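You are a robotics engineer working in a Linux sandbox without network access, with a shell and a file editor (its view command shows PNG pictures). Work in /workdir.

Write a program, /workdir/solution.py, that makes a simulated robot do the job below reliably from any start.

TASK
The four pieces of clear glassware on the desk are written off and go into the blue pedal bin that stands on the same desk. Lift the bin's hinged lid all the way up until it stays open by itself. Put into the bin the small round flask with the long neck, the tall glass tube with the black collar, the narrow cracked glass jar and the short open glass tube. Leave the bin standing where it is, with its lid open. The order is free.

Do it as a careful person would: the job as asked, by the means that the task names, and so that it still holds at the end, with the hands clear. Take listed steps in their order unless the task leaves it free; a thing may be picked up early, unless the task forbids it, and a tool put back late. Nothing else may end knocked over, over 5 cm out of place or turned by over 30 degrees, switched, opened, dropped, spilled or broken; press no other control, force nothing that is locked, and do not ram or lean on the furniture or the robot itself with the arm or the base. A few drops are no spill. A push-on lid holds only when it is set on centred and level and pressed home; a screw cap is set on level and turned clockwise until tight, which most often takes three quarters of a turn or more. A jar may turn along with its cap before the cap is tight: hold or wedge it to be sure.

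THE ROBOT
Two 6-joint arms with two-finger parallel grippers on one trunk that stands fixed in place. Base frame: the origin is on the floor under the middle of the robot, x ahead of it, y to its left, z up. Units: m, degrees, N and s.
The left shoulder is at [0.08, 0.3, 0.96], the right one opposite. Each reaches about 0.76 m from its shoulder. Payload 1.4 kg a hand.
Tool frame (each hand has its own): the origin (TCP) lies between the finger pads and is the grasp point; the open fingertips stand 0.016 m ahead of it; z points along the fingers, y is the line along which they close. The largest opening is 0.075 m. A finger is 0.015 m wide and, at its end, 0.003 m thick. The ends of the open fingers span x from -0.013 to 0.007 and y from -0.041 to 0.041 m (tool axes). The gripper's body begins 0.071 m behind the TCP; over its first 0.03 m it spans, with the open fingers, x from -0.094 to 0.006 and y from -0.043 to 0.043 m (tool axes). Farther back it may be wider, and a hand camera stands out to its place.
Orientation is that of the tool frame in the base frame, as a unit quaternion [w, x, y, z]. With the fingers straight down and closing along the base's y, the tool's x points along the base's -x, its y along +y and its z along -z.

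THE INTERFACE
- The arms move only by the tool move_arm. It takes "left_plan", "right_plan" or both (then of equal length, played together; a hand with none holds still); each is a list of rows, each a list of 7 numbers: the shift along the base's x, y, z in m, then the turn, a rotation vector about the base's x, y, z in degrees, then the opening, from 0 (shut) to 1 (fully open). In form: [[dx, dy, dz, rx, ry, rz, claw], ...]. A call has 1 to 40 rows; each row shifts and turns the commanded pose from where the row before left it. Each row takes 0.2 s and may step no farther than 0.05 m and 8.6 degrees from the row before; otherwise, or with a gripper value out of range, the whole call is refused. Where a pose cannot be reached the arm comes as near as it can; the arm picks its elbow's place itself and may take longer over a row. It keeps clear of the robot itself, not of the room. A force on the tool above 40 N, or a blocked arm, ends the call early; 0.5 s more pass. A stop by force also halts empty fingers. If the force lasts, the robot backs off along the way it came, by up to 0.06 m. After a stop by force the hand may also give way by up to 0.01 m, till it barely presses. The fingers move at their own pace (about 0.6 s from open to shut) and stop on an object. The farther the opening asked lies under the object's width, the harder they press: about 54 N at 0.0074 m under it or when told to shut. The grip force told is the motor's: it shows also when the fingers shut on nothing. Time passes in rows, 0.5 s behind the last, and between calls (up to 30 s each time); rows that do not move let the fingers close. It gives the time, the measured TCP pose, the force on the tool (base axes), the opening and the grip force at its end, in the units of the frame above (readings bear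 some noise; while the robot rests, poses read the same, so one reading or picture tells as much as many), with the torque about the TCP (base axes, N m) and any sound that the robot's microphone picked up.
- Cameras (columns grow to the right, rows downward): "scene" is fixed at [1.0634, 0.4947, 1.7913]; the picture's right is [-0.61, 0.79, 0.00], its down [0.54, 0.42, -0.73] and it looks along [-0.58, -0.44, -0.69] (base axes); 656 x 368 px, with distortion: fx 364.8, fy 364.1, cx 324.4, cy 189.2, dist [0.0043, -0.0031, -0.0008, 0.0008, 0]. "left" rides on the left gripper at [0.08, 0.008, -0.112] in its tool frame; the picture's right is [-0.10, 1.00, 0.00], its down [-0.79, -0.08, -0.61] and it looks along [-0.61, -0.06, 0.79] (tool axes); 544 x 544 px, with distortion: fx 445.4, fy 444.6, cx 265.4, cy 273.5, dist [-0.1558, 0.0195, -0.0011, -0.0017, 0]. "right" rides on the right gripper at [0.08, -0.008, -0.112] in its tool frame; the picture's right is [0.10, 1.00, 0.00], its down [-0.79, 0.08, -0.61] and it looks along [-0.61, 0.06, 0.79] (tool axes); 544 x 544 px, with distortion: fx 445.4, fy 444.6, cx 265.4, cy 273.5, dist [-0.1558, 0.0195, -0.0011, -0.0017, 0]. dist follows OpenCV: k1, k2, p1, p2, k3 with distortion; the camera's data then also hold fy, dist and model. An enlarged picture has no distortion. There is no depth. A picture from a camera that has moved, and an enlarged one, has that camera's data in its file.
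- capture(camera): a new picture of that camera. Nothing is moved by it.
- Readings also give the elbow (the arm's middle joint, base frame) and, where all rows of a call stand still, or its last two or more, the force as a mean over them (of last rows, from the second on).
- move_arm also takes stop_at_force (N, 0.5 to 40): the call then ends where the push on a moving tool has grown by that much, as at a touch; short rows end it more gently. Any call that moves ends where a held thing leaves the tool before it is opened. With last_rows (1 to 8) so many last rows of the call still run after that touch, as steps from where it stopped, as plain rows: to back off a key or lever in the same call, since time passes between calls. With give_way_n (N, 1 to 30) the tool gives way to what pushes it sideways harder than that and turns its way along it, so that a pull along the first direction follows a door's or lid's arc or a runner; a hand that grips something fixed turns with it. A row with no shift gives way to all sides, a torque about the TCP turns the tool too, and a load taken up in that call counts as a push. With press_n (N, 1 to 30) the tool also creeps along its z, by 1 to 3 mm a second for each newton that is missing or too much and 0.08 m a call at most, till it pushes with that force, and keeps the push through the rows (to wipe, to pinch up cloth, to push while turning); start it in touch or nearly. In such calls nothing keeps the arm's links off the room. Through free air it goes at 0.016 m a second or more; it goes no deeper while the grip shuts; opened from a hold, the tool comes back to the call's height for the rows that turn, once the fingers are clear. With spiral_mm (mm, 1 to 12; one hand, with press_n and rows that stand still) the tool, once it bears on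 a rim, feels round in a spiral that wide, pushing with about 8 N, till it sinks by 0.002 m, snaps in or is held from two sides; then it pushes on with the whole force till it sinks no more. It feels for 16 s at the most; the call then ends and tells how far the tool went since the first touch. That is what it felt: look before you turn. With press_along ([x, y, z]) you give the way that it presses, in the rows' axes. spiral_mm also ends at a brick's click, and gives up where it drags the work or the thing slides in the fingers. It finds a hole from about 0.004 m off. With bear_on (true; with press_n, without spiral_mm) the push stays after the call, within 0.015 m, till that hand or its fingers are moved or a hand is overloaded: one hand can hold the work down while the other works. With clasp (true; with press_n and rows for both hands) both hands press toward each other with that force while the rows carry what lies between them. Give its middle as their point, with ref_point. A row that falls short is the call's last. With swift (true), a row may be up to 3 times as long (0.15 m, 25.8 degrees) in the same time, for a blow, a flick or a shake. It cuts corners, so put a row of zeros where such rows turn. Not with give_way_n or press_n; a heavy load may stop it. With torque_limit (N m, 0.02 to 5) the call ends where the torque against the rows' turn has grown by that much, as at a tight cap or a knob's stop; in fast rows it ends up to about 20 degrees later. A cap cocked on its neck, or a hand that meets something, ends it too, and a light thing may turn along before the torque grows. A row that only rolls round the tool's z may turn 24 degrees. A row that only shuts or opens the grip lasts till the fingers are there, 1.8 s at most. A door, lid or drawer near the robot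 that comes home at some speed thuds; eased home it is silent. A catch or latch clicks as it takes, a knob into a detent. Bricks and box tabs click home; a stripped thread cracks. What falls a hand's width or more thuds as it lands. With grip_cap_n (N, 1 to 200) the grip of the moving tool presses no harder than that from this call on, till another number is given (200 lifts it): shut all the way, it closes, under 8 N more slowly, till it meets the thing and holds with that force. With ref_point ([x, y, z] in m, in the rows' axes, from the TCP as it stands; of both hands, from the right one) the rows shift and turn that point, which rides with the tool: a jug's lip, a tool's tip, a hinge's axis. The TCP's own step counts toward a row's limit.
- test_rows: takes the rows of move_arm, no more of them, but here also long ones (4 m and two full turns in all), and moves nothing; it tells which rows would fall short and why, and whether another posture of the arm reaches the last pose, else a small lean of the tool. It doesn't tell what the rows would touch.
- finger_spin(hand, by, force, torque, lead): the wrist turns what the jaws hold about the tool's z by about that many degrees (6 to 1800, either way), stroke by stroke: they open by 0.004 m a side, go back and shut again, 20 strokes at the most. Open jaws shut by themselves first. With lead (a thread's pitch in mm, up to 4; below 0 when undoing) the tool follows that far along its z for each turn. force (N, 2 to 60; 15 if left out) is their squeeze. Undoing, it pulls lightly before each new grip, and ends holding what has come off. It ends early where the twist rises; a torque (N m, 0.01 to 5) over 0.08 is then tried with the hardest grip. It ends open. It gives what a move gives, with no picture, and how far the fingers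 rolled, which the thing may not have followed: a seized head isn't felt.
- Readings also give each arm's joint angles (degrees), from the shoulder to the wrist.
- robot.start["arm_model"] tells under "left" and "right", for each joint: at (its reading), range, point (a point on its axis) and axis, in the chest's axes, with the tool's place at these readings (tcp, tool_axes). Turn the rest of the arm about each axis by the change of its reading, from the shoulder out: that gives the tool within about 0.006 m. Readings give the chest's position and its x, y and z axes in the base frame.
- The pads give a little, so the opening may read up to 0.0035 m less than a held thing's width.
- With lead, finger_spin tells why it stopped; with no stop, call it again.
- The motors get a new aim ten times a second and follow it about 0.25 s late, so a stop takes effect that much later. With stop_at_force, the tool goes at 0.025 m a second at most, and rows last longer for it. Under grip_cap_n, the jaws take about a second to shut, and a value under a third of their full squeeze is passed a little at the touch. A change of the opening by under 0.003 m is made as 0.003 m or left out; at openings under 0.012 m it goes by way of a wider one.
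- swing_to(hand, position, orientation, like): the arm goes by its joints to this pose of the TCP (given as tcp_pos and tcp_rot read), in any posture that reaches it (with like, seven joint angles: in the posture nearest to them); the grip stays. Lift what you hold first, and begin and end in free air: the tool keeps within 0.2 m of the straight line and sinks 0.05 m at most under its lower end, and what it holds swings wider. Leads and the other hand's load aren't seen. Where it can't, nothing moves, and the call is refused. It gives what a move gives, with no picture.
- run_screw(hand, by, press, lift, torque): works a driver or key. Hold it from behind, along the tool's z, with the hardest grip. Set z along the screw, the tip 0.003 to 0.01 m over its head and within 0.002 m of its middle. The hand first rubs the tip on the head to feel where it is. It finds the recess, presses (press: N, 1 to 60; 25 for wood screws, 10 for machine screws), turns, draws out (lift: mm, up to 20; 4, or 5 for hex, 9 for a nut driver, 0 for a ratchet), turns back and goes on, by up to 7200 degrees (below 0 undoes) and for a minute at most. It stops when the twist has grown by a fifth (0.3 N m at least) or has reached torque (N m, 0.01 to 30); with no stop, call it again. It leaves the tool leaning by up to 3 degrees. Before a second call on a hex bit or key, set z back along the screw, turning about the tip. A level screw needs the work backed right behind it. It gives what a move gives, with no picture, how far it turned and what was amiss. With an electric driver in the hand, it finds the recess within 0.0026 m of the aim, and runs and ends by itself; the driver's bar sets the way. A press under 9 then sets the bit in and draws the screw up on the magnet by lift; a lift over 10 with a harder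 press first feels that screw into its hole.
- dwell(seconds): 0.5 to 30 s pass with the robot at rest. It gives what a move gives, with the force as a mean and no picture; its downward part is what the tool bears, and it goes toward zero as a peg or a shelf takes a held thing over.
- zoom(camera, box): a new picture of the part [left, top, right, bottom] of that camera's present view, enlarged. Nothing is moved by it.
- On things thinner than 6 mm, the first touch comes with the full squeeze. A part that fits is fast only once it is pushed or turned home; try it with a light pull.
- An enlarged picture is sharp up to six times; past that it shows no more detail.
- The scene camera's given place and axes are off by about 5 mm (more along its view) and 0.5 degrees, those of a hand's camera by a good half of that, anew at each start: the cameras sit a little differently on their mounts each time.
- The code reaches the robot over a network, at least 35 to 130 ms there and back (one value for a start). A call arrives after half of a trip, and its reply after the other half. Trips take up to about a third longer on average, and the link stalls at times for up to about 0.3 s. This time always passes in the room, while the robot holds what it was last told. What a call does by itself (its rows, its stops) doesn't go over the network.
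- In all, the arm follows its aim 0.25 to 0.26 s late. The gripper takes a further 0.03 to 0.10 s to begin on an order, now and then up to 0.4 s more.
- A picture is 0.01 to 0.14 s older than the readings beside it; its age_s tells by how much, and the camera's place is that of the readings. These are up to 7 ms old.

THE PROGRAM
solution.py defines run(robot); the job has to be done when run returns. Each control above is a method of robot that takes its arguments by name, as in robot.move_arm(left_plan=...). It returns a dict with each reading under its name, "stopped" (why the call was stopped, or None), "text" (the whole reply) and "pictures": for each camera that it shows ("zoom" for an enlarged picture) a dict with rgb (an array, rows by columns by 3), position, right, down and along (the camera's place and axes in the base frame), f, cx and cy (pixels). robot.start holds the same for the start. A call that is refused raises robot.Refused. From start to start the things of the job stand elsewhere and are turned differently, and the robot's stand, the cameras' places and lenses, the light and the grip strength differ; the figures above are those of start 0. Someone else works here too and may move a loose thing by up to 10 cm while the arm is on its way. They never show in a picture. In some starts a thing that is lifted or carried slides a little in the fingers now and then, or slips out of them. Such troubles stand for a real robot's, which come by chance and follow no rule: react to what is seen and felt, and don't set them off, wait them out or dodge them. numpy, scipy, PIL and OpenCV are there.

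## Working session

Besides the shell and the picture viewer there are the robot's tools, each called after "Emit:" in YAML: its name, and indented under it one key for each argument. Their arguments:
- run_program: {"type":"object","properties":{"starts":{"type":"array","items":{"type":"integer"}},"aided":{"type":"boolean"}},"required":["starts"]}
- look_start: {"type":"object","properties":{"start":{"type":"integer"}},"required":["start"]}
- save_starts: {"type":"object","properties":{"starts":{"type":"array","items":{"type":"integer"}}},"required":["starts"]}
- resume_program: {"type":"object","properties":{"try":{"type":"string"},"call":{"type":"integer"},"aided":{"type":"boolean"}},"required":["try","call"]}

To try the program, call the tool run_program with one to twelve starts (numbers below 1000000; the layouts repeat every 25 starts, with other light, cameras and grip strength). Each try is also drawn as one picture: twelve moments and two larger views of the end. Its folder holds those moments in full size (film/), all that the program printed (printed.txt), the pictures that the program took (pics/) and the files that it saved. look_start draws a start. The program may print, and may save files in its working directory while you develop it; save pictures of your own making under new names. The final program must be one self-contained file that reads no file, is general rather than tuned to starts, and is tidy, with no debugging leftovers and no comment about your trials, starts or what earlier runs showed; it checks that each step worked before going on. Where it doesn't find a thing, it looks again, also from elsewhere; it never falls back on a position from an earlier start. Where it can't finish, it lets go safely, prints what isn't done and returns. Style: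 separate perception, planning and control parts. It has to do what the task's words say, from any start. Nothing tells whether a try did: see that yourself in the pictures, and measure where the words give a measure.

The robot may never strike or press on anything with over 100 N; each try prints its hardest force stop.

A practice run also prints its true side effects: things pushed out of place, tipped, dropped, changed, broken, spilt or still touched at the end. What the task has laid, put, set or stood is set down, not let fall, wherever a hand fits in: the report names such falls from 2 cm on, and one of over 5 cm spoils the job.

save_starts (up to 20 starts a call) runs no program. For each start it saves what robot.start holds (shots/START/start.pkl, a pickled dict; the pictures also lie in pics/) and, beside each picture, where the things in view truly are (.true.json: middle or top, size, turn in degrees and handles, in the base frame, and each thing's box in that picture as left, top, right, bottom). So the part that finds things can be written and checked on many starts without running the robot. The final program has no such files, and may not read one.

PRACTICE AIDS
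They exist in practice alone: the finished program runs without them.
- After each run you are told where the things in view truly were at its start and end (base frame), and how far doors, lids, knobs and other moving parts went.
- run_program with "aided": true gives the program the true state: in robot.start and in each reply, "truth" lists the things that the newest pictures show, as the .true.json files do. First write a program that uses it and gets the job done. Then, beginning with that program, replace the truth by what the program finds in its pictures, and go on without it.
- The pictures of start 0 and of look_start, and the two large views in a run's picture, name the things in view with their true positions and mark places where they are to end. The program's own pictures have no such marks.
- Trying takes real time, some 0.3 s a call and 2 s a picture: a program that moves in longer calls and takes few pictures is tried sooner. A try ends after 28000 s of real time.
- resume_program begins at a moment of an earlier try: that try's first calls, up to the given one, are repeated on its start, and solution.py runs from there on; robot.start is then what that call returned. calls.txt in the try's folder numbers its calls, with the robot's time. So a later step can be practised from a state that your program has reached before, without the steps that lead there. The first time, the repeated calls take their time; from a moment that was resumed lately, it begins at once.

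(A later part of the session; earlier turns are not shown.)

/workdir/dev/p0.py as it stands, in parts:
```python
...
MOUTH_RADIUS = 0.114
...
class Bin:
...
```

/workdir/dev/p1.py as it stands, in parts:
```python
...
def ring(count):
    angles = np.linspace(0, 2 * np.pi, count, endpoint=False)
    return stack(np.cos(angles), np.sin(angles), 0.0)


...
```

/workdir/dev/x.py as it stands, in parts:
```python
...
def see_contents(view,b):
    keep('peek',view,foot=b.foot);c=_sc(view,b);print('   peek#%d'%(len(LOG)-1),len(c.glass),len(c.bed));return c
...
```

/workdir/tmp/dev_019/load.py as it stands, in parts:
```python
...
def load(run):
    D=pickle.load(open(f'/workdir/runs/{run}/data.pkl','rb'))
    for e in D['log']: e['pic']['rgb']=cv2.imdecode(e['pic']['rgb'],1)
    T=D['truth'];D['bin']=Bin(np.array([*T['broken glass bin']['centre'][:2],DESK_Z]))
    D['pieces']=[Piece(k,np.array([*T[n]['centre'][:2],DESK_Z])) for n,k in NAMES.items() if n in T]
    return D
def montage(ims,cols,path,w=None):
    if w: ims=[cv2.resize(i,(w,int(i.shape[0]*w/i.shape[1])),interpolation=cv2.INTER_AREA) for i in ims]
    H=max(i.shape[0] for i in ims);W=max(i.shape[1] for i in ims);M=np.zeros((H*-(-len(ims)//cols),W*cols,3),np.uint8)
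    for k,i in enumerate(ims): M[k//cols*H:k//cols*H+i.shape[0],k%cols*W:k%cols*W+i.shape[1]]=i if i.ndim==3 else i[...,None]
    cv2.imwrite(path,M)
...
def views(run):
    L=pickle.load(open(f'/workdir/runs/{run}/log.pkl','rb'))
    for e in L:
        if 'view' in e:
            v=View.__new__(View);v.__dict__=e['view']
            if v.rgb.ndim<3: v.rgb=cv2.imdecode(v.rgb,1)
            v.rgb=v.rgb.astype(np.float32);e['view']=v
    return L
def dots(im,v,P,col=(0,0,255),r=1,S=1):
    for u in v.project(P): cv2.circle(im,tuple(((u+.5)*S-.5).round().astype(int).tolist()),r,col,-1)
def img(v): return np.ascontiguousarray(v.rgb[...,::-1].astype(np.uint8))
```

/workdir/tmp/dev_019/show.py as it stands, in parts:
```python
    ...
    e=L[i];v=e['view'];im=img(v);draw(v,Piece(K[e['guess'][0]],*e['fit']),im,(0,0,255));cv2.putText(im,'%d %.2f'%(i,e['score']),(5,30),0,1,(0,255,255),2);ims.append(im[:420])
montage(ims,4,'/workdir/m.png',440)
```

```bash
cd /workdir && cat dev/p1.py
```

```text
# ----------------------------------------------------------------------------
# Perception: pictures and outlines
# ----------------------------------------------------------------------------

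class View:
    """A picture with its camera, and the colour channels that outlines are sought in."""

    def __init__(self, picture):
        self.rgb = np.asarray(picture["rgb"], np.float32)
        self.place = np.array(picture["position"], float)
        self.axes = Rotation.from_matrix(
            np.column_stack([picture[key] for key in ("right", "down", "along")])).as_matrix()
        self.focal = np.array([picture["f"], picture.get("fy") or picture["f"]])
        self.centre = np.array([picture["cx"], picture["cy"]])
        self.distortion = np.zeros(5) if picture.get("dist") is None else picture["dist"]
        self.hidden = np.zeros(self.rgb.shape[:2], np.uint8)
        self.channels = {}

    def move(self, shift, turn=np.eye(3)):
        self.place, self.axes = turn @ self.place + shift, turn @ self.axes

    def project(self, points):
        local = (points - self.place) @ self.axes
        depth = np.maximum(local[..., 2], 0.01)
        x, y = (np.clip(local[..., i] / depth, -1.3, 1.3) for i in (0, 1))
        k1, k2, p1, p2, k3 = self.distortion
        r = x * x + y * y
        gain = 1 + r * (k1 + r * (k2 + r * k3)) + 2 * p1 * y + 2 * p2 * x
        return stack(x * gain + p2 * r, y * gain + p1 * r) * self.focal + self.centre

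    def pixel_size(self, points):
        return norm(points - self.place) / self.focal[0]

    def shows(self, points):
        return np.isfinite(self.sample("shade", 1, points))

    def hide(self, centres, radii):
        """Ignore the part of the picture that the hull of these balls covers."""
        circle = ring(12)[:, :2] @ self.axes[:, :2].T
        pixels = self.project(centres[:, None] + (radii[:, None, None] + 0.002) * circle)
        cv2.fillConvexPoly(self.hidden, cv2.convexHull(pixels.reshape(-1, 2).astype(np.int32)), 1)

    def channel(self, name, blur):
        """`blue` marks the bin, `tint` the greenish glass, `shade` what is dark and `grey` what is pale."""
        blur = max(round(2 * blur) / 2, 0.8)
        if (name, blur) not in self.channels:
            smooth = cv2.GaussianBlur(self.rgb, (0, 0), blur)
            if name == "blue":
                pixels = self.rgb[::4, ::4].reshape(-1, 3)
                white = np.median(pixels[pixels[:, 0] >= np.percentile(pixels[:, 0], 85)], axis=0)
                image = smooth @ ([-0.5, -0.5, 1.0] / (white + 1))
            elif name == "tint":
                image = np.log(smooth + 8) @ [-0.45, 1.0, -0.55]
            elif name == "grey":
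                image = smooth[..., :2].mean(2)
            else:
                image = -np.log(smooth.max(2) + 8)
            self.channels[name, blur] = np.where(self.hidden, np.nan, image).astype(np.float32)
        return self.channels[name, blur]

    def sample(self, name, blur, points):
        """Channel values at these points; NaN where they are out of sight."""
        pixels = self.project(points).astype(np.float32)
        values = cv2.remap(self.channel(name, blur), pixels.reshape(-1, pixels.shape[-2], 2), None,
                           cv2.INTER_LINEAR, borderMode=cv2.BORDER_CONSTANT, borderValue=np.nan)
        return values.reshape(pixels.shape[:-1])

    def step(self, name, width, points, inward):
        """Rise of a channel across edges, over `width` pixels to either side."""
        reach = width * self.pixel_size(points)[..., None] * inward
        return (self.sample(name, 0.6 * width, points + reach)
                - self.sample(name, 0.6 * width, points - reach))

    def nearest_step(self, name, least, points, inward):
        """Where a channel rises most near these edge points; NaN where it rises by under `least`."""
        offsets = np.linspace(-6, 6, 49)[:, None] * self.pixel_size(points)
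        line = points + offsets[..., None] * inward
        rise = self.step(name, 1.2, line, inward)
        peak = np.nan_to_num(rise).argmax(0)
        sound = (rise.max(0) > least) & (peak > 0) & (peak < len(line) - 1)
        return np.where(sound[:, None], line[peak, np.arange(len(points))], np.nan)

    def ridge(self, name, width, points, across):
        """How far a channel stands out along lines, above both of their sides."""
        reach = width * self.pixel_size(points)[..., None] * across
        on, left, right = (self.sample(name, 0.4 * width, points + s * reach) for s in (0, -1, 1))
        return on - np.maximum(left, right)


def ring(count):
    angles = np.linspace(0, 2 * np.pi, count, endpoint=False)
    return stack(np.cos(angles), np.sin(angles), 0.0)


def facing(eye, foot, axis):
    """Unit vectors across an axis, towards and beside the eye; the eye's distance and height."""
    height = np.einsum("...i,...i", eye - foot, axis)[..., None]
    toward = eye - foot - height * axis
    distance = norm(toward)[..., None]
    return toward / distance, np.cross(axis, toward / distance), distance, height


def silhouette(eye, foot, axis, heights, radii, slopes=0.0):
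    """Points on both flanks of a solid of revolution, with their inward directions."""
    toward, beside, distance, level = facing(eye, foot, axis)
    cosine = np.clip((radii + slopes * (level - heights)) / distance, -1, 1)[..., None]
    toward, beside, foot, axis = (v[..., None, :] for v in (toward, beside, foot, axis))
    outward = np.stack([cosine * toward + s * np.sqrt(1 - cosine ** 2) * beside for s in (-1, 1)])
    points = foot + heights[:, None] * axis + radii[:, None] * outward
    inward = unit(np.multiply(slopes, np.ones_like(radii))[:, None] * axis - outward)
    return np.concatenate(points, -2), np.concatenate(inward, -2)


def arc(eye, foot, axis, height, radius, angles):
    """Points on a circle about an axis (angle 0 is nearest the eye), with directions across it."""
    toward, beside, _, _ = facing(eye, foot, axis)
    cosine, sine = np.cos(angles)[:, None], np.sin(angles)[:, None]
    toward, beside = toward[..., None, :], beside[..., None, :]
    points = (foot + height * axis)[..., None, :] + radius * (cosine * toward + sine * beside)
    return points, unit(np.cross(points - eye, cosine * beside - sine * toward))


def backing(rise, full, limit=np.inf):
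    """How well measured rises bear out an outline, from -1 to 1; 0 where nothing is seen."""
    return np.nan_to_num(np.clip(rise / full, -1, 1) * (np.abs(rise) < limit))


# ----------------------------------------------------------------------------
# Perception: glassware
# ----------------------------------------------------------------------------

GLASS_SKIN = 0.0005         # the glass reaches this far beyond where its tint sets in


def glass_score(view, kind, foot, axis, width, heights=None, full=0.03):
    """Agreement of the picture with such pieces: tinted flanks, two bright rims, the collar."""
    heights = np.linspace(0.06, 0.97, 12) * kind.length if heights is None else heights
    flank = silhouette(view.place, foot, axis, heights, kind.radius(heights), kind.slope(heights))
    flanks = backing(view.step("tint", width, *flank), full, 0.14)
    on_collar = np.tile((heights > kind.collar[0]) & (heights < kind.collar[1]), 2)
    if on_collar.any():
        dark = view.step("shade", width, *(part[..., on_collar, :] for part in flank))
        flanks[..., on_collar] = 1.5 * backing(dark, 13 * full)
    angles = np.linspace(0, 2 * np.pi, max(16, len(heights)), endpoint=False)
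    rims = [backing(view.ridge("tint", 1.6 * width, *arc(view.place, foot, axis, *rim, angles)), 0.83 * full)
            for rim in kind.rims]
    return 0.5 * flanks.mean(-1) + 0.25 * (rims[0] + rims[1]).mean(-1)


def contour_score(view, kind, foot, axis, heights):
    """How sharply the brightness changes along the glass's very outside, and not beyond it."""
    points, inward = silhouette(view.place, foot, axis, heights, kind.radius(heights) + GLASS_SKIN,
                                kind.slope(heights))
    pixel = view.pixel_size(points)[..., None] * inward
    on, *off = (np.abs(view.step("shade", 1.2, points - out * pixel, inward)) for out in (0, 2.5, 4.5))
    return np.nan_to_num(np.tanh((on - np.maximum(*off)) / 0.12)).mean(-1)


def fit_piece(view, guess, shifts, tilts, pivot):
    """The piece near `guess` that fits the picture best, and its score for the part in sight.

    The rows of `shifts` and `tilts` are the doubts about its place and about its axis, which
    turns round the height `pivot`.
    """
    kind, pixel = guess.kind, view.pixel_size(guess.at(pivot))

    def poses(p):
        axis = unit(guess.axis + p[..., len(shifts):] @ tilts)
        return guess.at(pivot) + p[..., :len(shifts)] @ shifts - pivot * axis, axis

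    def search(score, start, scatter):
        steps, _ = minimise(lambda z: 0.008 * np.square(start + z @ scatter).sum(1)
                            - score(*poses(start + z @ scatter)),
                            0 * start, np.ones(len(start)), size=60, rounds=9, first=700)
        return start + steps @ scatter

    def scatter(along, across):
        """The doubt that is left along and across the line of sight."""
        sight = unit(guess.at(pivot) - view.place)
        moves = np.vstack([np.hstack([shifts / along, np.cross(shifts, sight) / across, 0 * shifts]),
                           np.hstack([0 * tilts, 0 * tilts, np.cross(tilts, sight) / (15 * across)])])
        return np.linalg.cholesky(np.linalg.inv(np.eye(len(moves)) + moves @ moves.T)).T

    best = search(lambda *pose: glass_score(view, kind, *pose, 0.003 / pixel),
                  np.zeros(len(shifts) + len(tilts)), scatter(1.0, 1.0))
    heights = np.linspace(0.04, 0.97, 36) * kind.length
    in_sight = view.shows(Piece(kind, *poses(best)).at(heights))
    if in_sight.sum() < 6:
        return guess, 0.0
    heights, width = np.linspace(*heights[in_sight][[0, -1]], 32), max(0.0011 / pixel, 1.5)
    best = search(lambda *pose: glass_score(view, kind, *pose, width, heights, 0.05), best, scatter(0.005, 0.003))
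    if pixel < 0.001:
        best = search(lambda *pose: glass_score(view, kind, *pose, width, heights, 0.05)
                      + 0.6 * contour_score(view, kind, *pose, heights), best, scatter(0.01, 0.0007))
    score = glass_score(view, kind, *poses(best[None]), width, heights)[0]
    return Piece(kind, *poses(best)), score / (0.5 + 0.25 * in_sight[[0, -1]].sum())


def fit_resting(view, guess, spread, tilt):
    """Fit a piece on the desk; `spread` is the doubt along x, y and z, `tilt` that of its axis."""
    tilts = np.radians(tilt) * np.linalg.svd(guess.axis[None])[2][1:]
    return fit_piece(view, guess, np.diag(spread), tilts, 0.7 * guess.kind.length)


def fit_held(view, guess, tcp, axes):
    """Fit a piece between a tool's pads, where it can slide along itself and swing."""
    across, normal = np.cross(guess.axis, axes[:, 1]), axes[:, 1]
    return fit_piece(view, guess, np.array([0.008 * guess.axis, 0.003 * across, 0.0008 * normal]),
                     np.array([0.06 * across, 0.015 * normal]), (tcp - guess.foot) @ guess.axis)


def resting_poses(kind, places, lying):
    """Feet and axes of pieces that stand, or lie in any direction, at these places."""
    if not lying:
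        return places, np.broadcast_to(UP, places.shape)
    belly, radius = max(kind.profile, key=lambda ring: ring[1])
    droop = np.arcsin((radius - kind.radius(kind.length)) / (kind.length - belly))
    axes = np.cos(droop) * ring(36) - np.sin(droop) * UP
    feet = places[:, None] + radius * UP - belly * axes - (kind.length / 2 - belly) * axes * [1, 1, 0]
    return feet.reshape(-1, 3), np.tile(axes, (len(places), 1))


def find_pieces(view, kinds, low, high, bin_, lying=False):
    """Scored candidates for pieces on the desk between the corners `low` and `high`."""
    pitch = 0.008 if lying else 0.005
    x, y = np.meshgrid(np.arange(low[0], high[0], pitch), np.arange(low[1], high[1], pitch))
    places = stack(x.ravel(), y.ravel(), bin_.foot[2])
    places = places[view.shows(places + 0.03 * UP) & (norm(places - bin_.foot) > BIN_RADIUS)]
    found = []
    for kind in kinds if len(places) else ():
        feet, axes = resting_poses(kind, places, lying)
        width = 0.8 * pitch / view.pixel_size(places.mean(0))
        scores = np.concatenate([glass_score(view, kind, feet[i:i + 4000], axes[i:i + 4000], width)
                                 for i in range(0, len(feet), 4000)])
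        for _ in range(4 if lying else 3):
            guess = Piece(kind, feet[scores.argmax()], axes[scores.argmax()])
            if scores.max() > 0.2:
                found.append(fit_resting(view, guess, (pitch, pitch, 0.003), 5.0 if lying else 0.5))
            scores[norm(feet - guess.foot) < 0.025] = -1.0
    return found


def distinct(candidates, least):
    """The best-scored pieces, no two of one kind or in one place."""
    chosen = {}
    for piece, score in sorted(candidates, key=lambda pair: -pair[1]):
        if score >= least and piece.kind not in chosen and all(
                norm(piece.middle - other.middle) > 0.04 for other in chosen.values()):
            chosen[piece.kind] = piece
    return chosen


# ----------------------------------------------------------------------------
# Perception: the bin
# ----------------------------------------------------------------------------

def body_outline(eye, foot, axis):
    """The edges of the bin's blue body (flanks, band, plinth), with directions into the blue."""
    heights = np.linspace(0.04, BAND_FOOT - 0.01, 20)
    angles = np.linspace(-0.85, 0.85, 20) * np.arccos(BODY_RADIUS / facing(eye, foot, axis)[2].min())
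    flanks = silhouette(eye, foot, axis, heights, np.full(len(heights), BODY_RADIUS))
    band, down = arc(eye, foot, axis, BAND_FOOT, BODY_RADIUS + 0.0005, angles)
    plinth, under = arc(eye, foot, axis, PLINTH_TOP, BODY_RADIUS + 0.0005, angles)
    return np.concatenate([flanks[0], band, plinth], -2), np.concatenate([flanks[1], down, -under], -2)


def body_score(view, foot, axis, width, full=0.15):
    """Agreement of the picture with the bin's body: blue flanks, and dark rings at both ends."""
    points, inward = body_outline(view.place, foot, axis)
    edges = backing(view.step("blue", width, points, inward), full)
    edges[..., 40:] *= view.step("shade", width, points[..., 40:, :], inward[..., 40:, :]) < 0.2
    return edges.mean(-1)


def mouth_outline(eye, foot, axis):
    """The inner edge of the open bin's rim as seen from above, with directions into the dark."""
    spokes = unit(np.cross(axis[..., None, :], ring(90)))
    points = (foot + BIN_HEIGHT * axis)[..., None, :] + MOUTH_RADIUS * spokes
    return points, unit(np.cross(np.cross(axis[..., None, :], spokes), points - eye))


def mouth_score(view, foot, axis, width):
    return backing(view.step("shade", width, *mouth_outline(view.place, foot, axis)), 0.6).mean(-1)


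Edge = namedtuple("Edge", "outline score channel least_rise")
BODY_EDGE = Edge(body_outline, body_score, "blue", 0.05)
MOUTH_EDGE = Edge(mouth_outline, mouth_score, "shade", 0.25)


def fit_bin_foot(view, desk):
    """Where the bin stands on the desk, and the score of that fit."""
    x, y = np.meshgrid(np.arange(0.45, 0.9, 0.005), np.arange(-0.6, 0.6, 0.005))
    feet = stack(x.ravel(), y.ravel(), desk)
    feet = feet[norm((feet - view.place)[:, :2]) > 0.3]
    wall = arc(view.place, feet, UP, 0.3, BODY_RADIUS, np.linspace(-1, 1, 7))[0]
    feet = feet[np.argsort(-backing(view.sample("blue", 2.0, wall), 0.25).mean(1))[:3000]]
    best, cost = minimise(lambda p: -body_score(view, stack(*p.T, desk), UP, 1.2, full=0.3),
                          feet[body_score(view, feet, UP, 1.6).argmax(), :2], [0.003, 0.003],
                          size=48, rounds=8)
    return np.array([*best, desk]), -cost


def lid_score(view, foot, headings, angles, width):
    """Agreement of the picture with the lid's blue outline and the black tab, pedal and hinge."""
    def placed(local):
        return foot + apply(turn_about(2, headings), local)

    shell = np.vstack([radius * ring(32) + [0.0, -BIN_RADIUS, height] for radius, height in LID_RINGS])
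    lid, compass = placed(lid_to_bin(shell, angles)), ring(24)[:, :2]
    edge = np.take_along_axis(lid, (view.project(lid) @ compass.T).argmax(1)[..., None], 1)
    score = backing(view.step("blue", width, edge, -compass @ view.axes[:, :2].T), 0.3).mean(1)
    across = np.array([-0.06, -0.03, -0.015, 0.0, 0.015, 0.03, 0.06])
    for black_part in (lid_to_bin(stack(across, 0.01 - TAB_END, 0.005), angles),
                       stack(across, -0.155, 0.035),
                       stack(across, np.sqrt(0.127 ** 2 - across ** 2), BAND_FOOT - 0.008)):
        shade = view.sample("shade", 1.0, placed(black_part))
        contrast = shade[:, 1:-1] - np.maximum(shade[:, :1], shade[:, -1:])
        score += 0.12 * np.maximum(backing(contrast, 0.6).mean(1), 0)
    return score


def fit_lid(views, bin_):
    """The bin with the heading and lid angle that the pictures show, and the score of that fit."""
    def cost(p, reach):
        scores = [lid_score(view, bin_.foot, p[:, :1], p[:, 1:], reach / view.pixel_size(bin_.foot + HINGE))
                  for view in views]
        return 0.003 * np.abs(p[:, 0] - bin_.heading) - sum(scores)

    headings, angles = np.meshgrid(bin_.heading + np.arange(-40, 41, 5), np.arange(0, 100, 2.5))
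    grid = stack(headings.ravel(), angles.ravel())
    best, value = minimise(lambda p: cost(p, 0.004), grid[cost(grid, 0.008).argmin()], [3, 2],
                           size=48, rounds=8)
    return replace(bin_, heading=best[0], lid=float(np.clip(best[1], 0, LID_STOP))), -value


def see_contents(view, bin_):
    """Where glass shows, pale against the dark floor, in a view from over the open bin."""
    pitch = 0.004
    cells = stack(*np.meshgrid(*2 * [pitch * np.arange(-29, 30)]), 0.016)
    grey = np.where(norm(cells) < MOUTH_RADIUS - 0.006, view.sample("grey", 1.5, bin_.floor + cells), np.nan)
    if np.isfinite(grey).sum() < 800:
        raise Failed("the camera does not show the bin's floor")
    dark = np.nanpercentile(grey, 30)
    glass = (np.nan_to_num(grey) > 1.5 * dark + 7).astype(np.uint8)
    glass = cv2.morphologyEx(glass, cv2.MORPH_CLOSE, np.ones((3, 3), np.uint8))
    depth = pitch * distance_transform_edt(glass)
    return Contents(tuple(cells[depth > 0, :2]), tuple(cells[depth > 0.0125, :2]))


# The outline of an open finger as its hand's camera sees it, in millimetres: the far edge of
# the pad as (x, z), and the outer edge of the front face as (y from the pad, z).
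PAD_EDGE = np.array([(-4.6, 15), (-9.2, 10), (-17.3, 1), (-24.9, -11), (-32.6, -24), (-42.3, -37)])
OUTER_EDGE = np.array([(3.4, 15), (4.5, 9), (5.8, 2), (7.3, -8), (10.9, -18), (14.9, -27), (19.8, -39)])


def mount_error(view, tcp, axes, opening):
    """How far a hand camera sits from its stated place (tool axes), from where its fingers show."""
    points, inward = [], []
    for side in (-1, 1):
        pad = stack(PAD_EDGE[:, 0], 0.0, PAD_EDGE[:, 1]), side
        outer = stack(5.0, side * OUTER_EDGE[:, 0], OUTER_EDGE[:, 1]), -side
        for corners, sign in (pad, outer):
            corners = corners / 1000 + [0.0, side * opening / 2 - 0.0005, 0.0]
            across = unit(np.cross(corners[1:] - CAMERA_PLACE, np.diff(corners, axis=0)))
            across *= sign * np.sign(across[:, 1:2])
            points += [corners[:-1] + share * np.diff(corners, axis=0) for share in (0.25, 0.75)]
            inward += [across, across]
    points, inward = np.vstack(points), np.vstack(inward) @ axes.T

    def score(errors, width):
        edges = tcp + (points - errors[:, None]) @ axes.T
        return backing(view.step("shade", width, edges, inward), 1.5).mean(1)

    best = np.zeros(3)
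    for width, spread in ((5.0, 0.003), (1.5, 0.001)):
        best, _ = minimise(lambda errors: 200 * np.square(errors).sum(1) - score(errors, width),
                           best, np.full(3, spread), size=60, rounds=10, first=400)
    return best


def reading_error(hand, q, offsets):
    """Shift and turn that take the tool's pose as read at `q` to its true pose."""
    (read, read_axes), (tcp, axes) = tool_pose(hand, q), tool_pose(hand, q + offsets)
    turn = axes @ read_axes.T
    return tcp - turn @ read, turn


class Calibration:
    """Kalman filter for the offsets of both arms' joint readings and for the bin's foot."""
    JOINT_DOUBT = (0.7, 0.6, 0.8, 2.0, 1.5, 3.0)
    DRIFT = 0.25                # of each offset from one posture to the next
    FOOT = np.arange(12, 15)

    def __init__(self):
        self.mean = np.append(np.zeros(14), DESK_Z)
        self.covariance = np.diag(np.square(2 * self.JOINT_DOUBT + (0.0, 0.0, 0.002)))

    @staticmethod
    def joints_of(hand):
        return 6 * HANDS.index(hand) + np.arange(6)

    @property
    def foot(self):
        return self.mean[self.FOOT]

    def offsets(self, hand):
        return self.mean[self.joints_of(hand)]

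    def place_bin(self, foot, doubt):
        self.mean[self.FOOT] = foot
        self.covariance[self.FOOT[:2], self.FOOT[:2]] += doubt ** 2

    def observe(self, view, hand, q, edge):
        """Take in a hand camera's uncorrected view of an edge of the bin; False if it does not show."""
        used = np.concatenate([self.joints_of(hand), self.FOOT])
        self.covariance[used[:6], used[:6]] += self.DRIFT ** 2
        prior, doubt = self.mean[used], self.covariance[np.ix_(used, used)]

        def bin_as_read(states):
            shift, turn = reading_error(hand, q, states[..., :6])
            back = np.swapaxes(turn, -1, -2)
            return apply(back, states[..., 6:] - shift), back[..., 2]

        root = np.linalg.cholesky(doubt + np.diag(np.square([0.3] * 6 + [0.003] * 3)))
        best, spread = np.zeros(9), 1.0
        for width in (7.0, 3.0):
            best, _ = minimise(lambda z: 0.006 * np.square(z).sum(1)
                               - edge.score(view, *bin_as_read(prior + z @ root.T), width),
                               best, np.full(9, spread), size=90, rounds=12, first=600)
            spread = 0.25
        state, nudges = prior + root @ best, np.diag(0.01 * np.sqrt(np.diag(doubt)))
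        for _ in range(3):
            points, inward = edge.outline(view.place, *bin_as_read(np.vstack([state, state + nudges])))
            seen = view.nearest_step(edge.channel, edge.least_rise, points[0], inward[0])
            misses = np.einsum("...i,...i", seen - points, inward) / view.pixel_size(points)
            found = np.abs(misses[0]) < 4
            slopes = ((misses[0] - misses[1:]) / np.diag(nudges)[:, None]).T[found]
            noise = np.diag(9 + 9 * misses[0, found] ** 2)
            gain = self.covariance[:, used] @ slopes.T @ np.linalg.inv(slopes @ doubt @ slopes.T + noise)
            mean = self.mean + gain @ (misses[0, found] + slopes @ (state - prior))
            state = mean[used]
        if (np.abs(misses[0]) < 2).sum() < max(15, 0.5 * view.shows(points[0]).sum()):
            return False
        self.mean, self.covariance = mean, self.covariance - gain @ slopes @ self.covariance[used]
        return True
```

```bash
cd /workdir && cat dev/p1b.py dev/load.py dev/ed.py dev/mv.py; cat runs/021_start3/printed.txt | cut -c1-220 | head -40
```

```text
# ----------------------------------------------------------------------------
# Perception: the robot's cameras
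# ----------------------------------------------------------------------------

def read_pose(reading, hand):
    w, x, y, z = reading[hand + "_tcp_rot"]
    return np.array(reading[hand + "_tcp_pos"]), Rotation.from_quat([x, y, z, w]).as_matrix()


class Eyes:
    """Takes pictures, and keeps the estimate of the bin and of the cameras' errors."""

    def __init__(self, robot):
        self.robot = robot
        start = robot.start
        self.mounts = {hand: mount_error(View(start["pictures"][hand]), *read_pose(start, hand),
                                         start[hand + "_opening"]) for hand in HANDS}
        self.calibration = Calibration()
        self.scene = None           # the latest picture of the scene camera
        self.scene_foot = None      # the bin's foot as that camera places it
        self.heading = self.lid = 0.0

    @property
    def bin(self):
        return Bin(self.calibration.foot, self.heading, self.lid)

    def take(self, camera):
        return View(self.robot.capture(camera=camera)["pictures"][camera])

    def watch_bin(self, other_views=()):
        """Follow the bin and its lid in the scene camera; gives how far the bin has moved."""
        view = self.take("scene")
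        foot, score = fit_bin_foot(view, DESK_Z)
        if score < 0.15:
            raise Failed("the scene camera does not show the bin")
        moved = 0.0 if self.scene_foot is None else norm(foot - self.scene_foot)
        if self.scene_foot is None:
            self.calibration.place_bin(foot, 0.012)
            self.scene_foot = foot
        elif moved > 0.0025:
            self.calibration.place_bin(self.bin.foot + foot - self.scene_foot, 0.001 + 0.05 * moved)
            self.scene_foot = foot
        view.move(self.bin.foot - foot)
        self.scene = view
        seen, score = fit_lid([view, *other_views], self.bin)
        if score > 0.2:
            self.heading, self.lid = seen.heading, seen.lid
        return moved

    def raw_view(self, arm):
        """The hand camera's picture, placed by the arm's readings, with an empty hand masked out."""
        view, (tcp, axes) = self.take(arm.hand), read_pose(arm.reading, arm.hand)
        view.move(axes @ self.mounts[arm.hand])
        balls = arm.body.tool_balls()[:2 * len(FINGER_BALLS)]
        for finger in () if arm.load else (balls[0::2], balls[1::2]):
            view.hide(tcp + finger[:, :3] @ axes.T, finger[:, 3] - 0.002)
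        view.hidden[int(0.76 * len(view.hidden)):] = 1
        return view

    def corrected(self, view, arm):
        view.move(*reading_error(arm.hand, arm.read_joints, self.calibration.offsets(arm.hand)))
        return view

    def hand_view(self, arm):
        return self.corrected(self.raw_view(arm), arm)

    def sight_bin(self, arm, edge=BODY_EDGE):
        """Refine the calibration from this hand's view of the bin; gives the view, or None."""
        view = self.raw_view(arm)
        if self.calibration.observe(view, arm.hand, arm.read_joints, edge):
            return self.corrected(view, arm)
        return None

    def contents(self, arm):
        """What this hand's camera shows in the bin, with the calibration refined by the mouth's edge."""
        view = self.raw_view(arm)
        self.calibration.observe(view, arm.hand, arm.read_joints, MOUTH_EDGE)
        return see_contents(self.corrected(view, arm), self.bin)

    @staticmethod
    def resting_piece(view, piece, spread):
        """The piece as this view shows it near its expected place; None if it is not there."""
        seen, score = fit_resting(view, piece, spread, 1.2 if piece.upright else 6.0)
        return seen if score > 0.2 else None

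    def held_piece(self, arm):
        """How the hand's piece sits now, in the tool frame; None if the picture does not tell."""
        view, (tcp, axes) = self.hand_view(arm), arm.pose
        piece, fits = arm.load.moved(tcp, axes), []
        outward = piece.axis * np.sign((piece.middle - tcp) @ piece.axis)
        for slid in (0.0, 0.012, 0.024, 0.036, -0.012):
            fits.append(fit_held(view, piece.moved(slid * outward), tcp, axes))
            if fits[-1][1] > 0.5:
                break
        seen, score = max(fits, key=lambda fit: fit[1])
        return held(seen, tcp, axes) if score > 0.36 else None

    def scan(self, kinds, lying=False):
        """Candidates for these pieces from enlarged scene pictures of the desk round the bin."""
        found = []
        for y in (-0.48, -0.24, 0.0, 0.24):
            low, high = self.bin.foot + [-0.15, y - 0.01, 0.0], self.bin.foot + [0.25, y + 0.25, 0.0]
            view = self.overview(low - 0.03 * UP, high + 0.17 * UP)
            found += find_pieces(view, kinds, low, high, self.bin, lying)
        return found

    def overview(self, low, high):
        """The scene camera's picture, enlarged round the box between two corners."""
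        corners = stack(*np.meshgrid(*zip(low, high))).reshape(-1, 3)
        pixels = np.clip(self.scene.project(corners), 0, self.scene.rgb.shape[1::-1])
        box = [int(edge) for edge in (*pixels.min(0), *pixels.max(0))]
        if min(box[2] - box[0], box[3] - box[1]) < 20:
            return self.scene
        view = View(self.robot.zoom(camera="scene", box=box)["pictures"]["zoom"])
        view.move(self.bin.foot - self.scene_foot)
        return view
import pickle,glob,sys,time,json
exec(open('/workdir/dev/p0.py').read()+open('/workdir/dev/p1.py').read()+open('/workdir/dev/p1b.py').read()+open('/workdir/dev/p2.py').read())
np.set_printoptions(precision=3,suppress=True,linewidth=170)
NAMES={'volumetric flask':FLASK,'viscometer tube':TALL_TUBE,'cracked jar':JAR,'corrosion tube':SHORT_TUBE}
def load(run):
    D=pickle.load(open(f'/workdir/runs/{run}/data.pkl','rb'))
    for e in D['log']: e['pic']['rgb']=cv2.imdecode(e['pic']['rgb'],1)
    T=D['truth'];D['bin']=Bin(np.array([*T['broken glass bin']['centre'][:2],DESK_Z]))
    D['pieces']=[Piece(k,np.array([*T[n]['centre'][:2],DESK_Z])) for n,k in NAMES.items() if n in T]
    return D
def montage(ims,cols,path,w=None):
    if w: ims=[cv2.resize(i,(w,int(i.shape[0]*w/i.shape[1])),interpolation=cv2.INTER_AREA) for i in ims]
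    H=max(i.shape[0] for i in ims);W=max(i.shape[1] for i in ims);M=np.zeros((H*-(-len(ims)//cols),W*cols,3),np.uint8)
    for k,i in enumerate(ims): M[k//cols*H:k//cols*H+i.shape[0],k%cols*W:k%cols*W+i.shape[1]]=i if i.ndim==3 else i[...,None]
    cv2.imwrite(path,M)
def bgr(e): return np.ascontiguousarray(e['pic']['rgb'][...,::-1])
def pose_of(r,h):
    w,x,y,z=r[h+'_tcp_rot'];return np.array(r[h+'_tcp_pos']),Rotation.from_quat([x,y,z,w]).as_matrix()
def hand_view(e,opening=None):
    v=View(e['pic']);h=e['cam'];tcp,R=pose_of(e['reading'],h);balls=Body(h,e['reading'][h+'_opening']).tool_balls()[:2*len(FINGER_BALLS)]
    for k in(0,1): v.hide(tcp+balls[k::2,:3]@R.T,balls[k::2,3])
    return v,joints_for(h,tcp,R)
def mounts(s):
    S=pickle.load(open(f'/workdir/shots/{s}/start.pkl','rb'));return {h:mount_error(View(S['pictures'][h]),*pose_of(S,h),S[h+'_opening']) for h in HANDS}
def hand_view(e,M):
    v=View(e['pic']);h=e['cam'];tcp,R=pose_of(e['reading'],h);v.move(R@M[h]);balls=Body(h,e['reading'][h+'_opening']).tool_balls()[:2*len(FINGER_BALLS)]
    for k in(0,1): v.hide(tcp+balls[k::2,:3]@R.T,balls[k::2,3])
    v.hidden[410:]=1
    return v,joints_for(h,tcp,R)
def calibrated(s):
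    D=load(f'015_start{s}');c=Calibration();c.place_bin(D['bin'].foot,.0003);M=mounts(s)
    for e in D['log']:
        if e['tag']=='bin':
            v,q=hand_view(e,M);c.observe(v,e["cam"],q,BODY_EDGE)
    for e in D['log']:
        if e['cam'] in HANDS:
            v,q=hand_view(e,M);v.move(*reading_error(e['cam'],q,c.offsets(e['cam'])));e['view']=v
    return D
def layout(s):
    t=json.load(open(f'/workdir/shots/{s}/pics/000_scene.true.json'))['things']
    b=[x for x in t if x['name']=='broken glass bin'][0]
    return Bin(np.array([*b['centre'][:2],DESK_Z])),tuple(Piece(NAMES[x['name']],np.array([*x['centre'][:2],DESK_Z])) for x in t if x['name'] in NAMES)
def world_of(b,ps,h): return World(b,ps,arm_rods(Body(other_hand(h)),PARKED))
def views(run):
    L=pickle.load(open(f'/workdir/runs/{run}/log.pkl','rb'))
    for e in L:
        if 'view' in e:
            v=View.__new__(View);v.__dict__=e['view']
            if v.rgb.ndim<3: v.rgb=cv2.imdecode(v.rgb,1)
            v.rgb=v.rgb.astype(np.float32);e['view']=v
    return L
def dots(im,v,P,col=(0,0,255),r=1,S=1):
    for u in v.project(P): cv2.circle(im,tuple(((u+.5)*S-.5).round().astype(int).tolist()),r,col,-1)
def img(v): return np.ascontiguousarray(v.rgb[...,::-1].astype(np.uint8))
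def sub(path, pairs):
    s=open(path).read()
    for a,b in pairs:
        assert s.count(a)==1,(path,a[:60],s.count(a))
        s=s.replace(a,b)
    open(path,'w').write(s)
def between(path,a,b):
    s=open(path).read();i=s.index(a);return s[i:s.index(b,i)]
exec(open('/workdir/dev/load.py').read())
M=pickle.load(open(f'/workdir/runs/{sys.argv[1]}/moves.pkl','rb'));a,b=map(int,sys.argv[2:4])
np.set_printoptions(precision=1)
for m in M:
    if a<=m['call']<=b:
        miss=(tool_pose(m['hand'],m['joints'])[0]-tool_pose(m['hand'],m['goal'])[0])*1e3
        print(m['call'],m['hand'][0],'L' if m['load'] else ' ','%.3f'%m['step'],'q',m['joints'].round(),'lag',m['aims'][-1]-m['read'],'miss',miss.round(),'F',np.array(m['force']).round())
up [15.  0. 80. 50. 10. 50.] lag [ 0.4 -0.3 -1.2 -0.3  0.6  0.2] [ -1.  -1. -11.] dt 2.8 left joints allow a turn about the tool's z of: [60.0, -170.0]
out [15. 33. 34. 48. 10. 50.] lag [ 0.1  0.5 -0.3  0.5  0.1  0.1] [-1. -1.  4.] dt 2.0 left joints allow a turn about the tool's z of: [60.0, -10.0]
e [15. 35. 30. 50. 10. 50.] lag [ 0.1  1.5 -2.1  1.6  0.1  0.1] [-1. -2.  5.] dt 1.3 left joints allow a turn about the tool's z of: [60.0, -10.0]
e [15.  36.5 27.  51.5 10.  50. ] lag [ 0.1  1.6 -2.4  1.9  0.1  0.1] [-1. -1.  5.] dt 1.2 left joints allow a turn about the tool's z of: [60.0, 0.0]
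e [15. 38. 24. 53. 10. 50.] lag [ 0.2  1.9 -3.2  2.3  0.1  0.1] [-1. -2.  5.] dt 1.2 left joints allow a turn about the tool's z of: [60.0, 0.0]
e [15. 39. 22. 54. 10. 50.] lag [ 0.1  2.2 -3.4  2.3  0.1  0.1] [-1. -1.  6.] dt 1.4 left joints allow a turn about the tool's z of: [60.0, 0.0]
e [15. 40. 20. 55. 10. 50.] lag [ 0.1  1.4 -2.7  1.7  0.1  0.1] [ 0. -1.  1.] dt 1.3 left joints allow a turn about the tool's z of: [60.0, 0.0]
e [15. 41. 18. 56. 10. 50.] lag [ 0.1  2.5 -5.   2.8  0.1  0.1] [-0. -1.  1.] dt 1.2 left joints allow a turn about the tool's z of: [60.0, 0.0]
back [15. 39. 22. 54. 10. 50.] lag [ 0.1  0.4 -2.   1.   0.1  0.1] [ 2. -0. -7.] dt 1.3 left joints allow a turn about the tool's z of: [60.0, 0.0]
back [15. 37. 26. 52. 10. 50.] lag [ 0.1 -0.5 -0.4  0.   0.1  0.1] [ 3. -0. -9.] dt 1.2 left joints allow a turn about the tool's z of: [60.0, 0.0]
back [15. 33. 34. 48. 10. 50.] lag [ 0.1 -0.9  1.  -0.9  0.1  0.1] [ 2. -1. -5.] dt 1.2 left joints allow a turn about the tool's z of: [60.0, -10.0]
e [15. 35. 30. 50. 10. 50.] lag [ 0.1  0.9 -0.8  0.6  0.1  0.1] [-2. -2.  4.] dt 1.2 left joints allow a turn about the tool's z of: [60.0, -10.0]
roll [  15.   35.   30.   50.  -20. -100.] lag [ 0.1 -0.3  0.5 -0.4 -0.2 -0.4] [ 1. -1. -1.] dt 4.9 left joints allow a turn about the tool's z of: [0.0, -10.0]
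roll [15. 35. 30. 50. 10. 50.] lag [ 0.   0.   0.1 -0.2  0.   0.3] [-0. -0. -1.] dt 4.8 left joints allow a turn about the tool's z of: [60.0, -10.0]
e [15. 37. 26. 52. 10. 50.] lag [ 0.1  1.1 -0.9  0.8  0.1  0.3] [-2. -2.  8.] dt 1.2 left joints allow a turn about the tool's z of: [60.0, 0.0]
roll [  15.   37.   26.   52.  -20. -100.] lag [ 0.1  0.2 -0.8  0.2 -0.5 -0.5] [ 1. -2. -4.] dt 4.8 left joints allow a turn about the tool's z of: [0.0, -10.0]
roll [15. 37. 26. 52. 10. 50.] lag [ 0.1 -0.5  2.  -0.8  0.5  0.3] [-1.  0.  6.] dt 4.9 left joints allow a turn about the tool's z of: [60.0, 0.0]
e [15.  38.5 23.  53.5 10.  50. ] lag [0.1 0.2 0.3 0.  0.5 0.3] [-1.  0.  4.] dt 1.1 left joints allow a turn about the tool's z of: [60.0, 0.0]
roll [  15.    38.5   23.    53.5  -20.  -100. ] lag [ 0.2 -0.2 -0.2  0.  -0.1 -0.3] [ 2. -2. -4.] dt 4.9 left joints allow a turn about the tool's z of: [0.0, -10.0]
roll [15.  38.5 23.  53.5 10.  50. ] lag [ 0.1  0.3 -1.6  0.5  0.4  0.4] [ 1.  0. -6.] dt 4.8 left joints allow a turn about the tool's z of: [60.0, 0.0]
e [15. 40. 20. 55. 10. 50.] lag [ 0.   1.8 -2.8  1.7  0.3  0.4] [-2.  0.  4.] dt 1.3 left joints allow a turn about the tool's z of: [60.0, 0.0]
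roll [  15.   40.   20.   55.  -20. -100.] lag [ 0.  -1.4  2.9 -1.7 -0.4 -0.3] [ 0. -1. -1.] dt 4.9 left joints allow a turn about the tool's z of: [0.0, -10.0]
roll [15. 40. 20. 55. 10. 50.] lag [ 0.   0.1 -2.   0.7  0.3  0.2] [  2.   2. -10.] dt 5.0 left joints allow a turn about the tool's z of: [60.0, 0.0]
back [15. 30. 40. 45. 10. 50.] lag [ 0.  -0.5  0.9 -0.4  0.3  0.2] [ 1.  1. -0.] dt 1.2 left joints allow a turn about the tool's z of: [60.0, -30.0]
e [15. 38. 24. 53. 10. 50.] lag [ 0.   1.5 -3.1  1.8  0.3  0.2] [-1.  0. -1.] dt 1.2 left joints allow a turn about the tool's z of: [60.0, 0.0]
far 0.01 [15.  41.3 18.1 55.4  9.7 49.8] [-5. -1. -4.] ['left hand out of reach, approached as far as the arm can: row 2 (row 2: the arm is stretched; short by 0.005 m and 0.0 degrees)', "left joints allow a turn about t
far 0.01 [14.9 42.  16.  56.5  9.7 49.8] [-15.  -4.  -6.] ['left hand out of reach, approached as far as the arm can: row 1 (row 1: the arm is stretched; short by 0.005 m and 0.0 degrees)', "left joints allow a turn abou
far -0.01 [15.  33.4 34.8 48.3  9.7 49.8] [-12.  -3. -19.] ["left joints allow a turn about the tool's z of: [60.0, -20.0]"]
far -0.01 [15.  28.3 44.  43.6  9.7 49.8] [-12.  -2. -15.] ["left joints allow a turn about the tool's z of: [60.0, -170.0]"]
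far -0.02 [15.  21.3 56.3 38.2  9.7 49.8] [-12.  -3. -14.] ["left joints allow a turn about the tool's z of: [60.0, -170.0]"]
dict_keys(['stopped', 'text', 'time_s', 'left_tcp_pos', 'left_tcp_rot', 'left_force', 'left_torque', 'left_opening', 'left_grasp_force', 'left_joint angles', 'left_elbow', 'right_tcp_pos', 'right_tcp_rot', 'right_force',
```

```bash
cd /workdir && grep -v "slide err\|watch\|   bin " runs/020_start54/printed.txt | cut -c1-230 | head -90
```

```text
   found [('ta', 0.6), ('sh', 0.49), ('fl', 0.47), ('sh', 0.46), ('cr', 0.43), ('ta', 0.38)] missing []
LID right call 22 T 43
   shut 0.0 33.5
ROUTE short tube left 30.0 0.007 None call 37 T 87
   peek#1 66 0
   fit#2 short sc 0.71 moved [-1, 0, -3] tilt 0.5 err 
   fit#3 short sc 0.72 moved [1, -1, 1] tilt 0.2 err 
   fit#4 short sc 0.76 moved [0, 0, 0] tilt 0.2 err 
   fit#5 short sc 0.80 moved [0, 0, 0] tilt 0.1 err 
   shut 0.0333 28.3
   fit#6 short sc 0.71 moved [-2, 0, -1] tilt 1.3 err 
   load open 33.3 over 4 slant 31
   fit#7 short sc 0.48 moved [-1, -1, 2] tilt 0.4 err 
   fit#8 short sc 0.48 moved [-7, 7, 8] tilt 0.3 err 
   fit#9 short sc 0.48 moved [-13, 15, 14] tilt 0.4 err 
   fit#10 short sc 0.38 moved [-2, 21, 7] tilt 11.9 err 
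   fit#11 short sc 0.48 moved [6, -9, -5] tilt 0.4 err 
   load open 33.3 over 4 slant 31
   LOW short h 29 plan 27 miss [2, -1, 11] gap [43 23 63] [3, 3, 5] site [39, -40] glass 40 bed 1000 q [-26.  62.  34.  58.  22.  80.] F [-0.6, 0.2, 1.7] err  tilt 22
   STOP stopped in row 6 (left hand): the force on the tool passed its limit at 101 N (the reading call 70
Trouble: the left arm stopped: stopped in row 6 (left hand): the force on the tool passed its limit at 101 N (the readings are from after the stop); the commanded pose is now the measured one
ROUTE cracked jar left 10.0 0.007 None call 75 T 190
   peek#13 249 64
   fit#14 crack sc 0.68 moved [1, 0, -3] tilt 0.8 err 
   fit#15 crack sc 0.47 moved [-2, -1, 2] tilt 0.3 err 
   fit#16 crack sc 0.56 moved [1, 0, -1] tilt 0.1 err 
   fit#17 crack sc 0.53 moved [0, 0, 0] tilt 0.1 err 
   shut 0.0336 28.5
   fit#18 crack sc 0.50 moved [-2, -1, 5] tilt 1.1 err 
   load open 33.6 over 11 slant 10
   fit#19 crack sc 0.49 moved [1, 1, -1] tilt 0.6 err 
   fit#20 crack sc 0.49 moved [-7, 5, 7] tilt 0.5 err 
   fit#21 crack sc 0.49 moved [-15, 8, 14] tilt 0.5 err 
   fit#22 crack sc 0.28 moved [-5, 8, 6] tilt 3.6 err 
   fit#23 crack sc 0.49 moved [10, -2, -9] tilt 0.5 err 
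   load open 33.6 over 10 slant 10
   LOW crack h 2 plan 6 miss [3, -1, 10] gap [62 61 63] [4, 6, 7] site [60, 12] glass 37 bed 48 q [ -25.   60.   40.   66.  -15. -114.] F [-3.4, 1.6, 1.7] err  tilt 18
   peek#24 582 179
ROUTE flask left 60.0 0.018 None call 115 T 282
   fit#26 flask sc 0.24 moved [-10, 0, -5] tilt 2.3 err 
   fit#27 flask sc 0.54 moved [-7, -3, 5] tilt 2.8 err 
   fit#28 flask sc 0.37 moved [4, 3, 0] tilt 0.9 err 
   fit#29 flask sc 0.37 moved [1, 0, 1] tilt 0.9 err 
   fit#30 flask sc 0.36 moved [0, 0, 0] tilt 0.4 err 
   shut 0.0147 26.9
   fit#31 flask sc 0.59 moved [1, 0, 14] tilt 1.3 err 
   load open 14.7 over 31 slant 62
   fit#32 flask sc 0.77 moved [0, -1, 0] tilt 0.4 err 
   load open 14.7 over 31 slant 62
   LOW flask h 8 plan 10 miss [4, -3, 13] gap [62 63 23] [4, 6, 8] site [-41, -39] glass 32 bed 56 q [-26.  58.  43.  55.  40.  50.] F [12.9, -3.4, 4.0] err  tilt 17
   peek#33 846 319
ROUTE tall tube with the collar right 30.0 0.007 None call 153 T 359
   peek#35 846 353
   fit#36 tall  sc 0.38 moved [-6, -1, -6] tilt 0.6 err 
   fit#37 tall  sc 0.52 moved [4, -1, 1] tilt 0.4 err 
   fit#38 tall  sc 0.58 moved [0, 0, 0] tilt 0.5 err 
   fit#39 tall  sc 0.48 moved [0, 0, 0] tilt 0.5 err 
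   shut 0.0301 27.1
   fit#40 tall  sc 0.32 moved [0, 0, -3] tilt 2.3 err 
   fit#41 tall  sc 0.37 moved [-2, 0, -1] tilt 0.3 err 
   fit#42 tall  sc 0.37 moved [-1, 0, 10] tilt 0.5 err 
   fit#43 tall  sc 0.38 moved [-3, 0, 3] tilt 0.3 err 
   fit#44 tall  sc 0.31 moved [-1, 0, -15] tilt 2.3 err 
   load open 30.1 over -26 slant 30
   fit#45 tall  sc 0.31 moved [-1, 0, 0] tilt 0.4 err 
   fit#46 tall  sc 0.31 moved [0, 0, 11] tilt 0.4 err 
   fit#47 tall  sc 0.27 moved [0, 0, 18] tilt 0.7 err 
   fit#48 tall  sc 0.31 moved [-1, 0, 12] tilt 1.1 err 
   fit#49 tall  sc 0.39 moved [0, 0, 6] tilt 0.5 err 
   load open 30.1 over -8 slant 31
   LOW tall  h -5 plan -1 miss [-3, 0, -4] F [0.1, 0.0, 1.7] err  tilt 1
Trouble: the tall tube with the collar has slid to the fingers' ends
ROUTE tall tube with the collar right 30.0 0.007 None call 178 T 411
   fit#51 tall  sc 0.38 moved [-6, 1, -7] tilt 0.6 err 
   fit#52 tall  sc 0.53 moved [4, 2, 1] tilt 0.5 err 
   fit#53 tall  sc 0.59 moved [1, 0, 0] tilt 0.3 err 
   fit#54 tall  sc 0.47 moved [0, 0, 0] tilt 0.3 err 
   shut 0.0297 27.8
   fit#55 tall  sc 0.32 moved [-1, -1, -4] tilt 1.6 err 
   fit#56 tall  sc 0.38 moved [-1, -1, 2] tilt 0.8 err 
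   fit#57 tall  sc 0.37 moved [-1, 0, 8] tilt 1.4 err 
   fit#58 tall  sc 0.30 moved [-2, 0, 1] tilt 0.6 err 
   fit#59 tall  sc 0.30 moved [-1, -1, -16] tilt 1.3 err 
   load open 29.7 over -3 slant 31
   fit#60 tall  sc 0.39 moved [0, 0, 8] tilt 0.3 err 
   fit#61 tall  sc 0.37 moved [-1, 0, 7] tilt 1.2 err 
   fit#62 tall  sc 0.38 moved [-1, 0, 0] tilt 1.3 err 
   fit#63 tall  sc 0.30 moved [0, 0, 10] tilt 0.6 err 
   fit#64 tall  sc 0.39 moved [-1, 0, -4] tilt 0.3 err 
   load open 29.7 over 4 slant 31
```

```bash
cd /workdir && cat > dev/t.py <<'E'
exec(open('/workdir/dev/load.py').read())
ims=[]
for r in ('020_start54','020_start61','020_start53'):
    L=views(r)
    for k,e in enumerate(L):
        if e['tag']=='peek':
            v=e['view'];b=Bin(e['foot']);c=see_contents(v,b);im=img(v)
            im=np.clip((im/255.)**0.6*255,0,255).astype(np.uint8)
            dots(im,v,b.floor+MOUTH_RADIUS*ring(40),(0,255,255))
            cv2.putText(im,r[-2:]+' #%d'%k,(5,25),0,.8,(0,0,255),2)
            ims.append(im[:420,60:480])
print(len(ims));montage(ims[:12],4,'/workdir/m.png')
E
OPENBLAS_NUM_THREADS=1 python3 dev/t.py
```

```text
12
```

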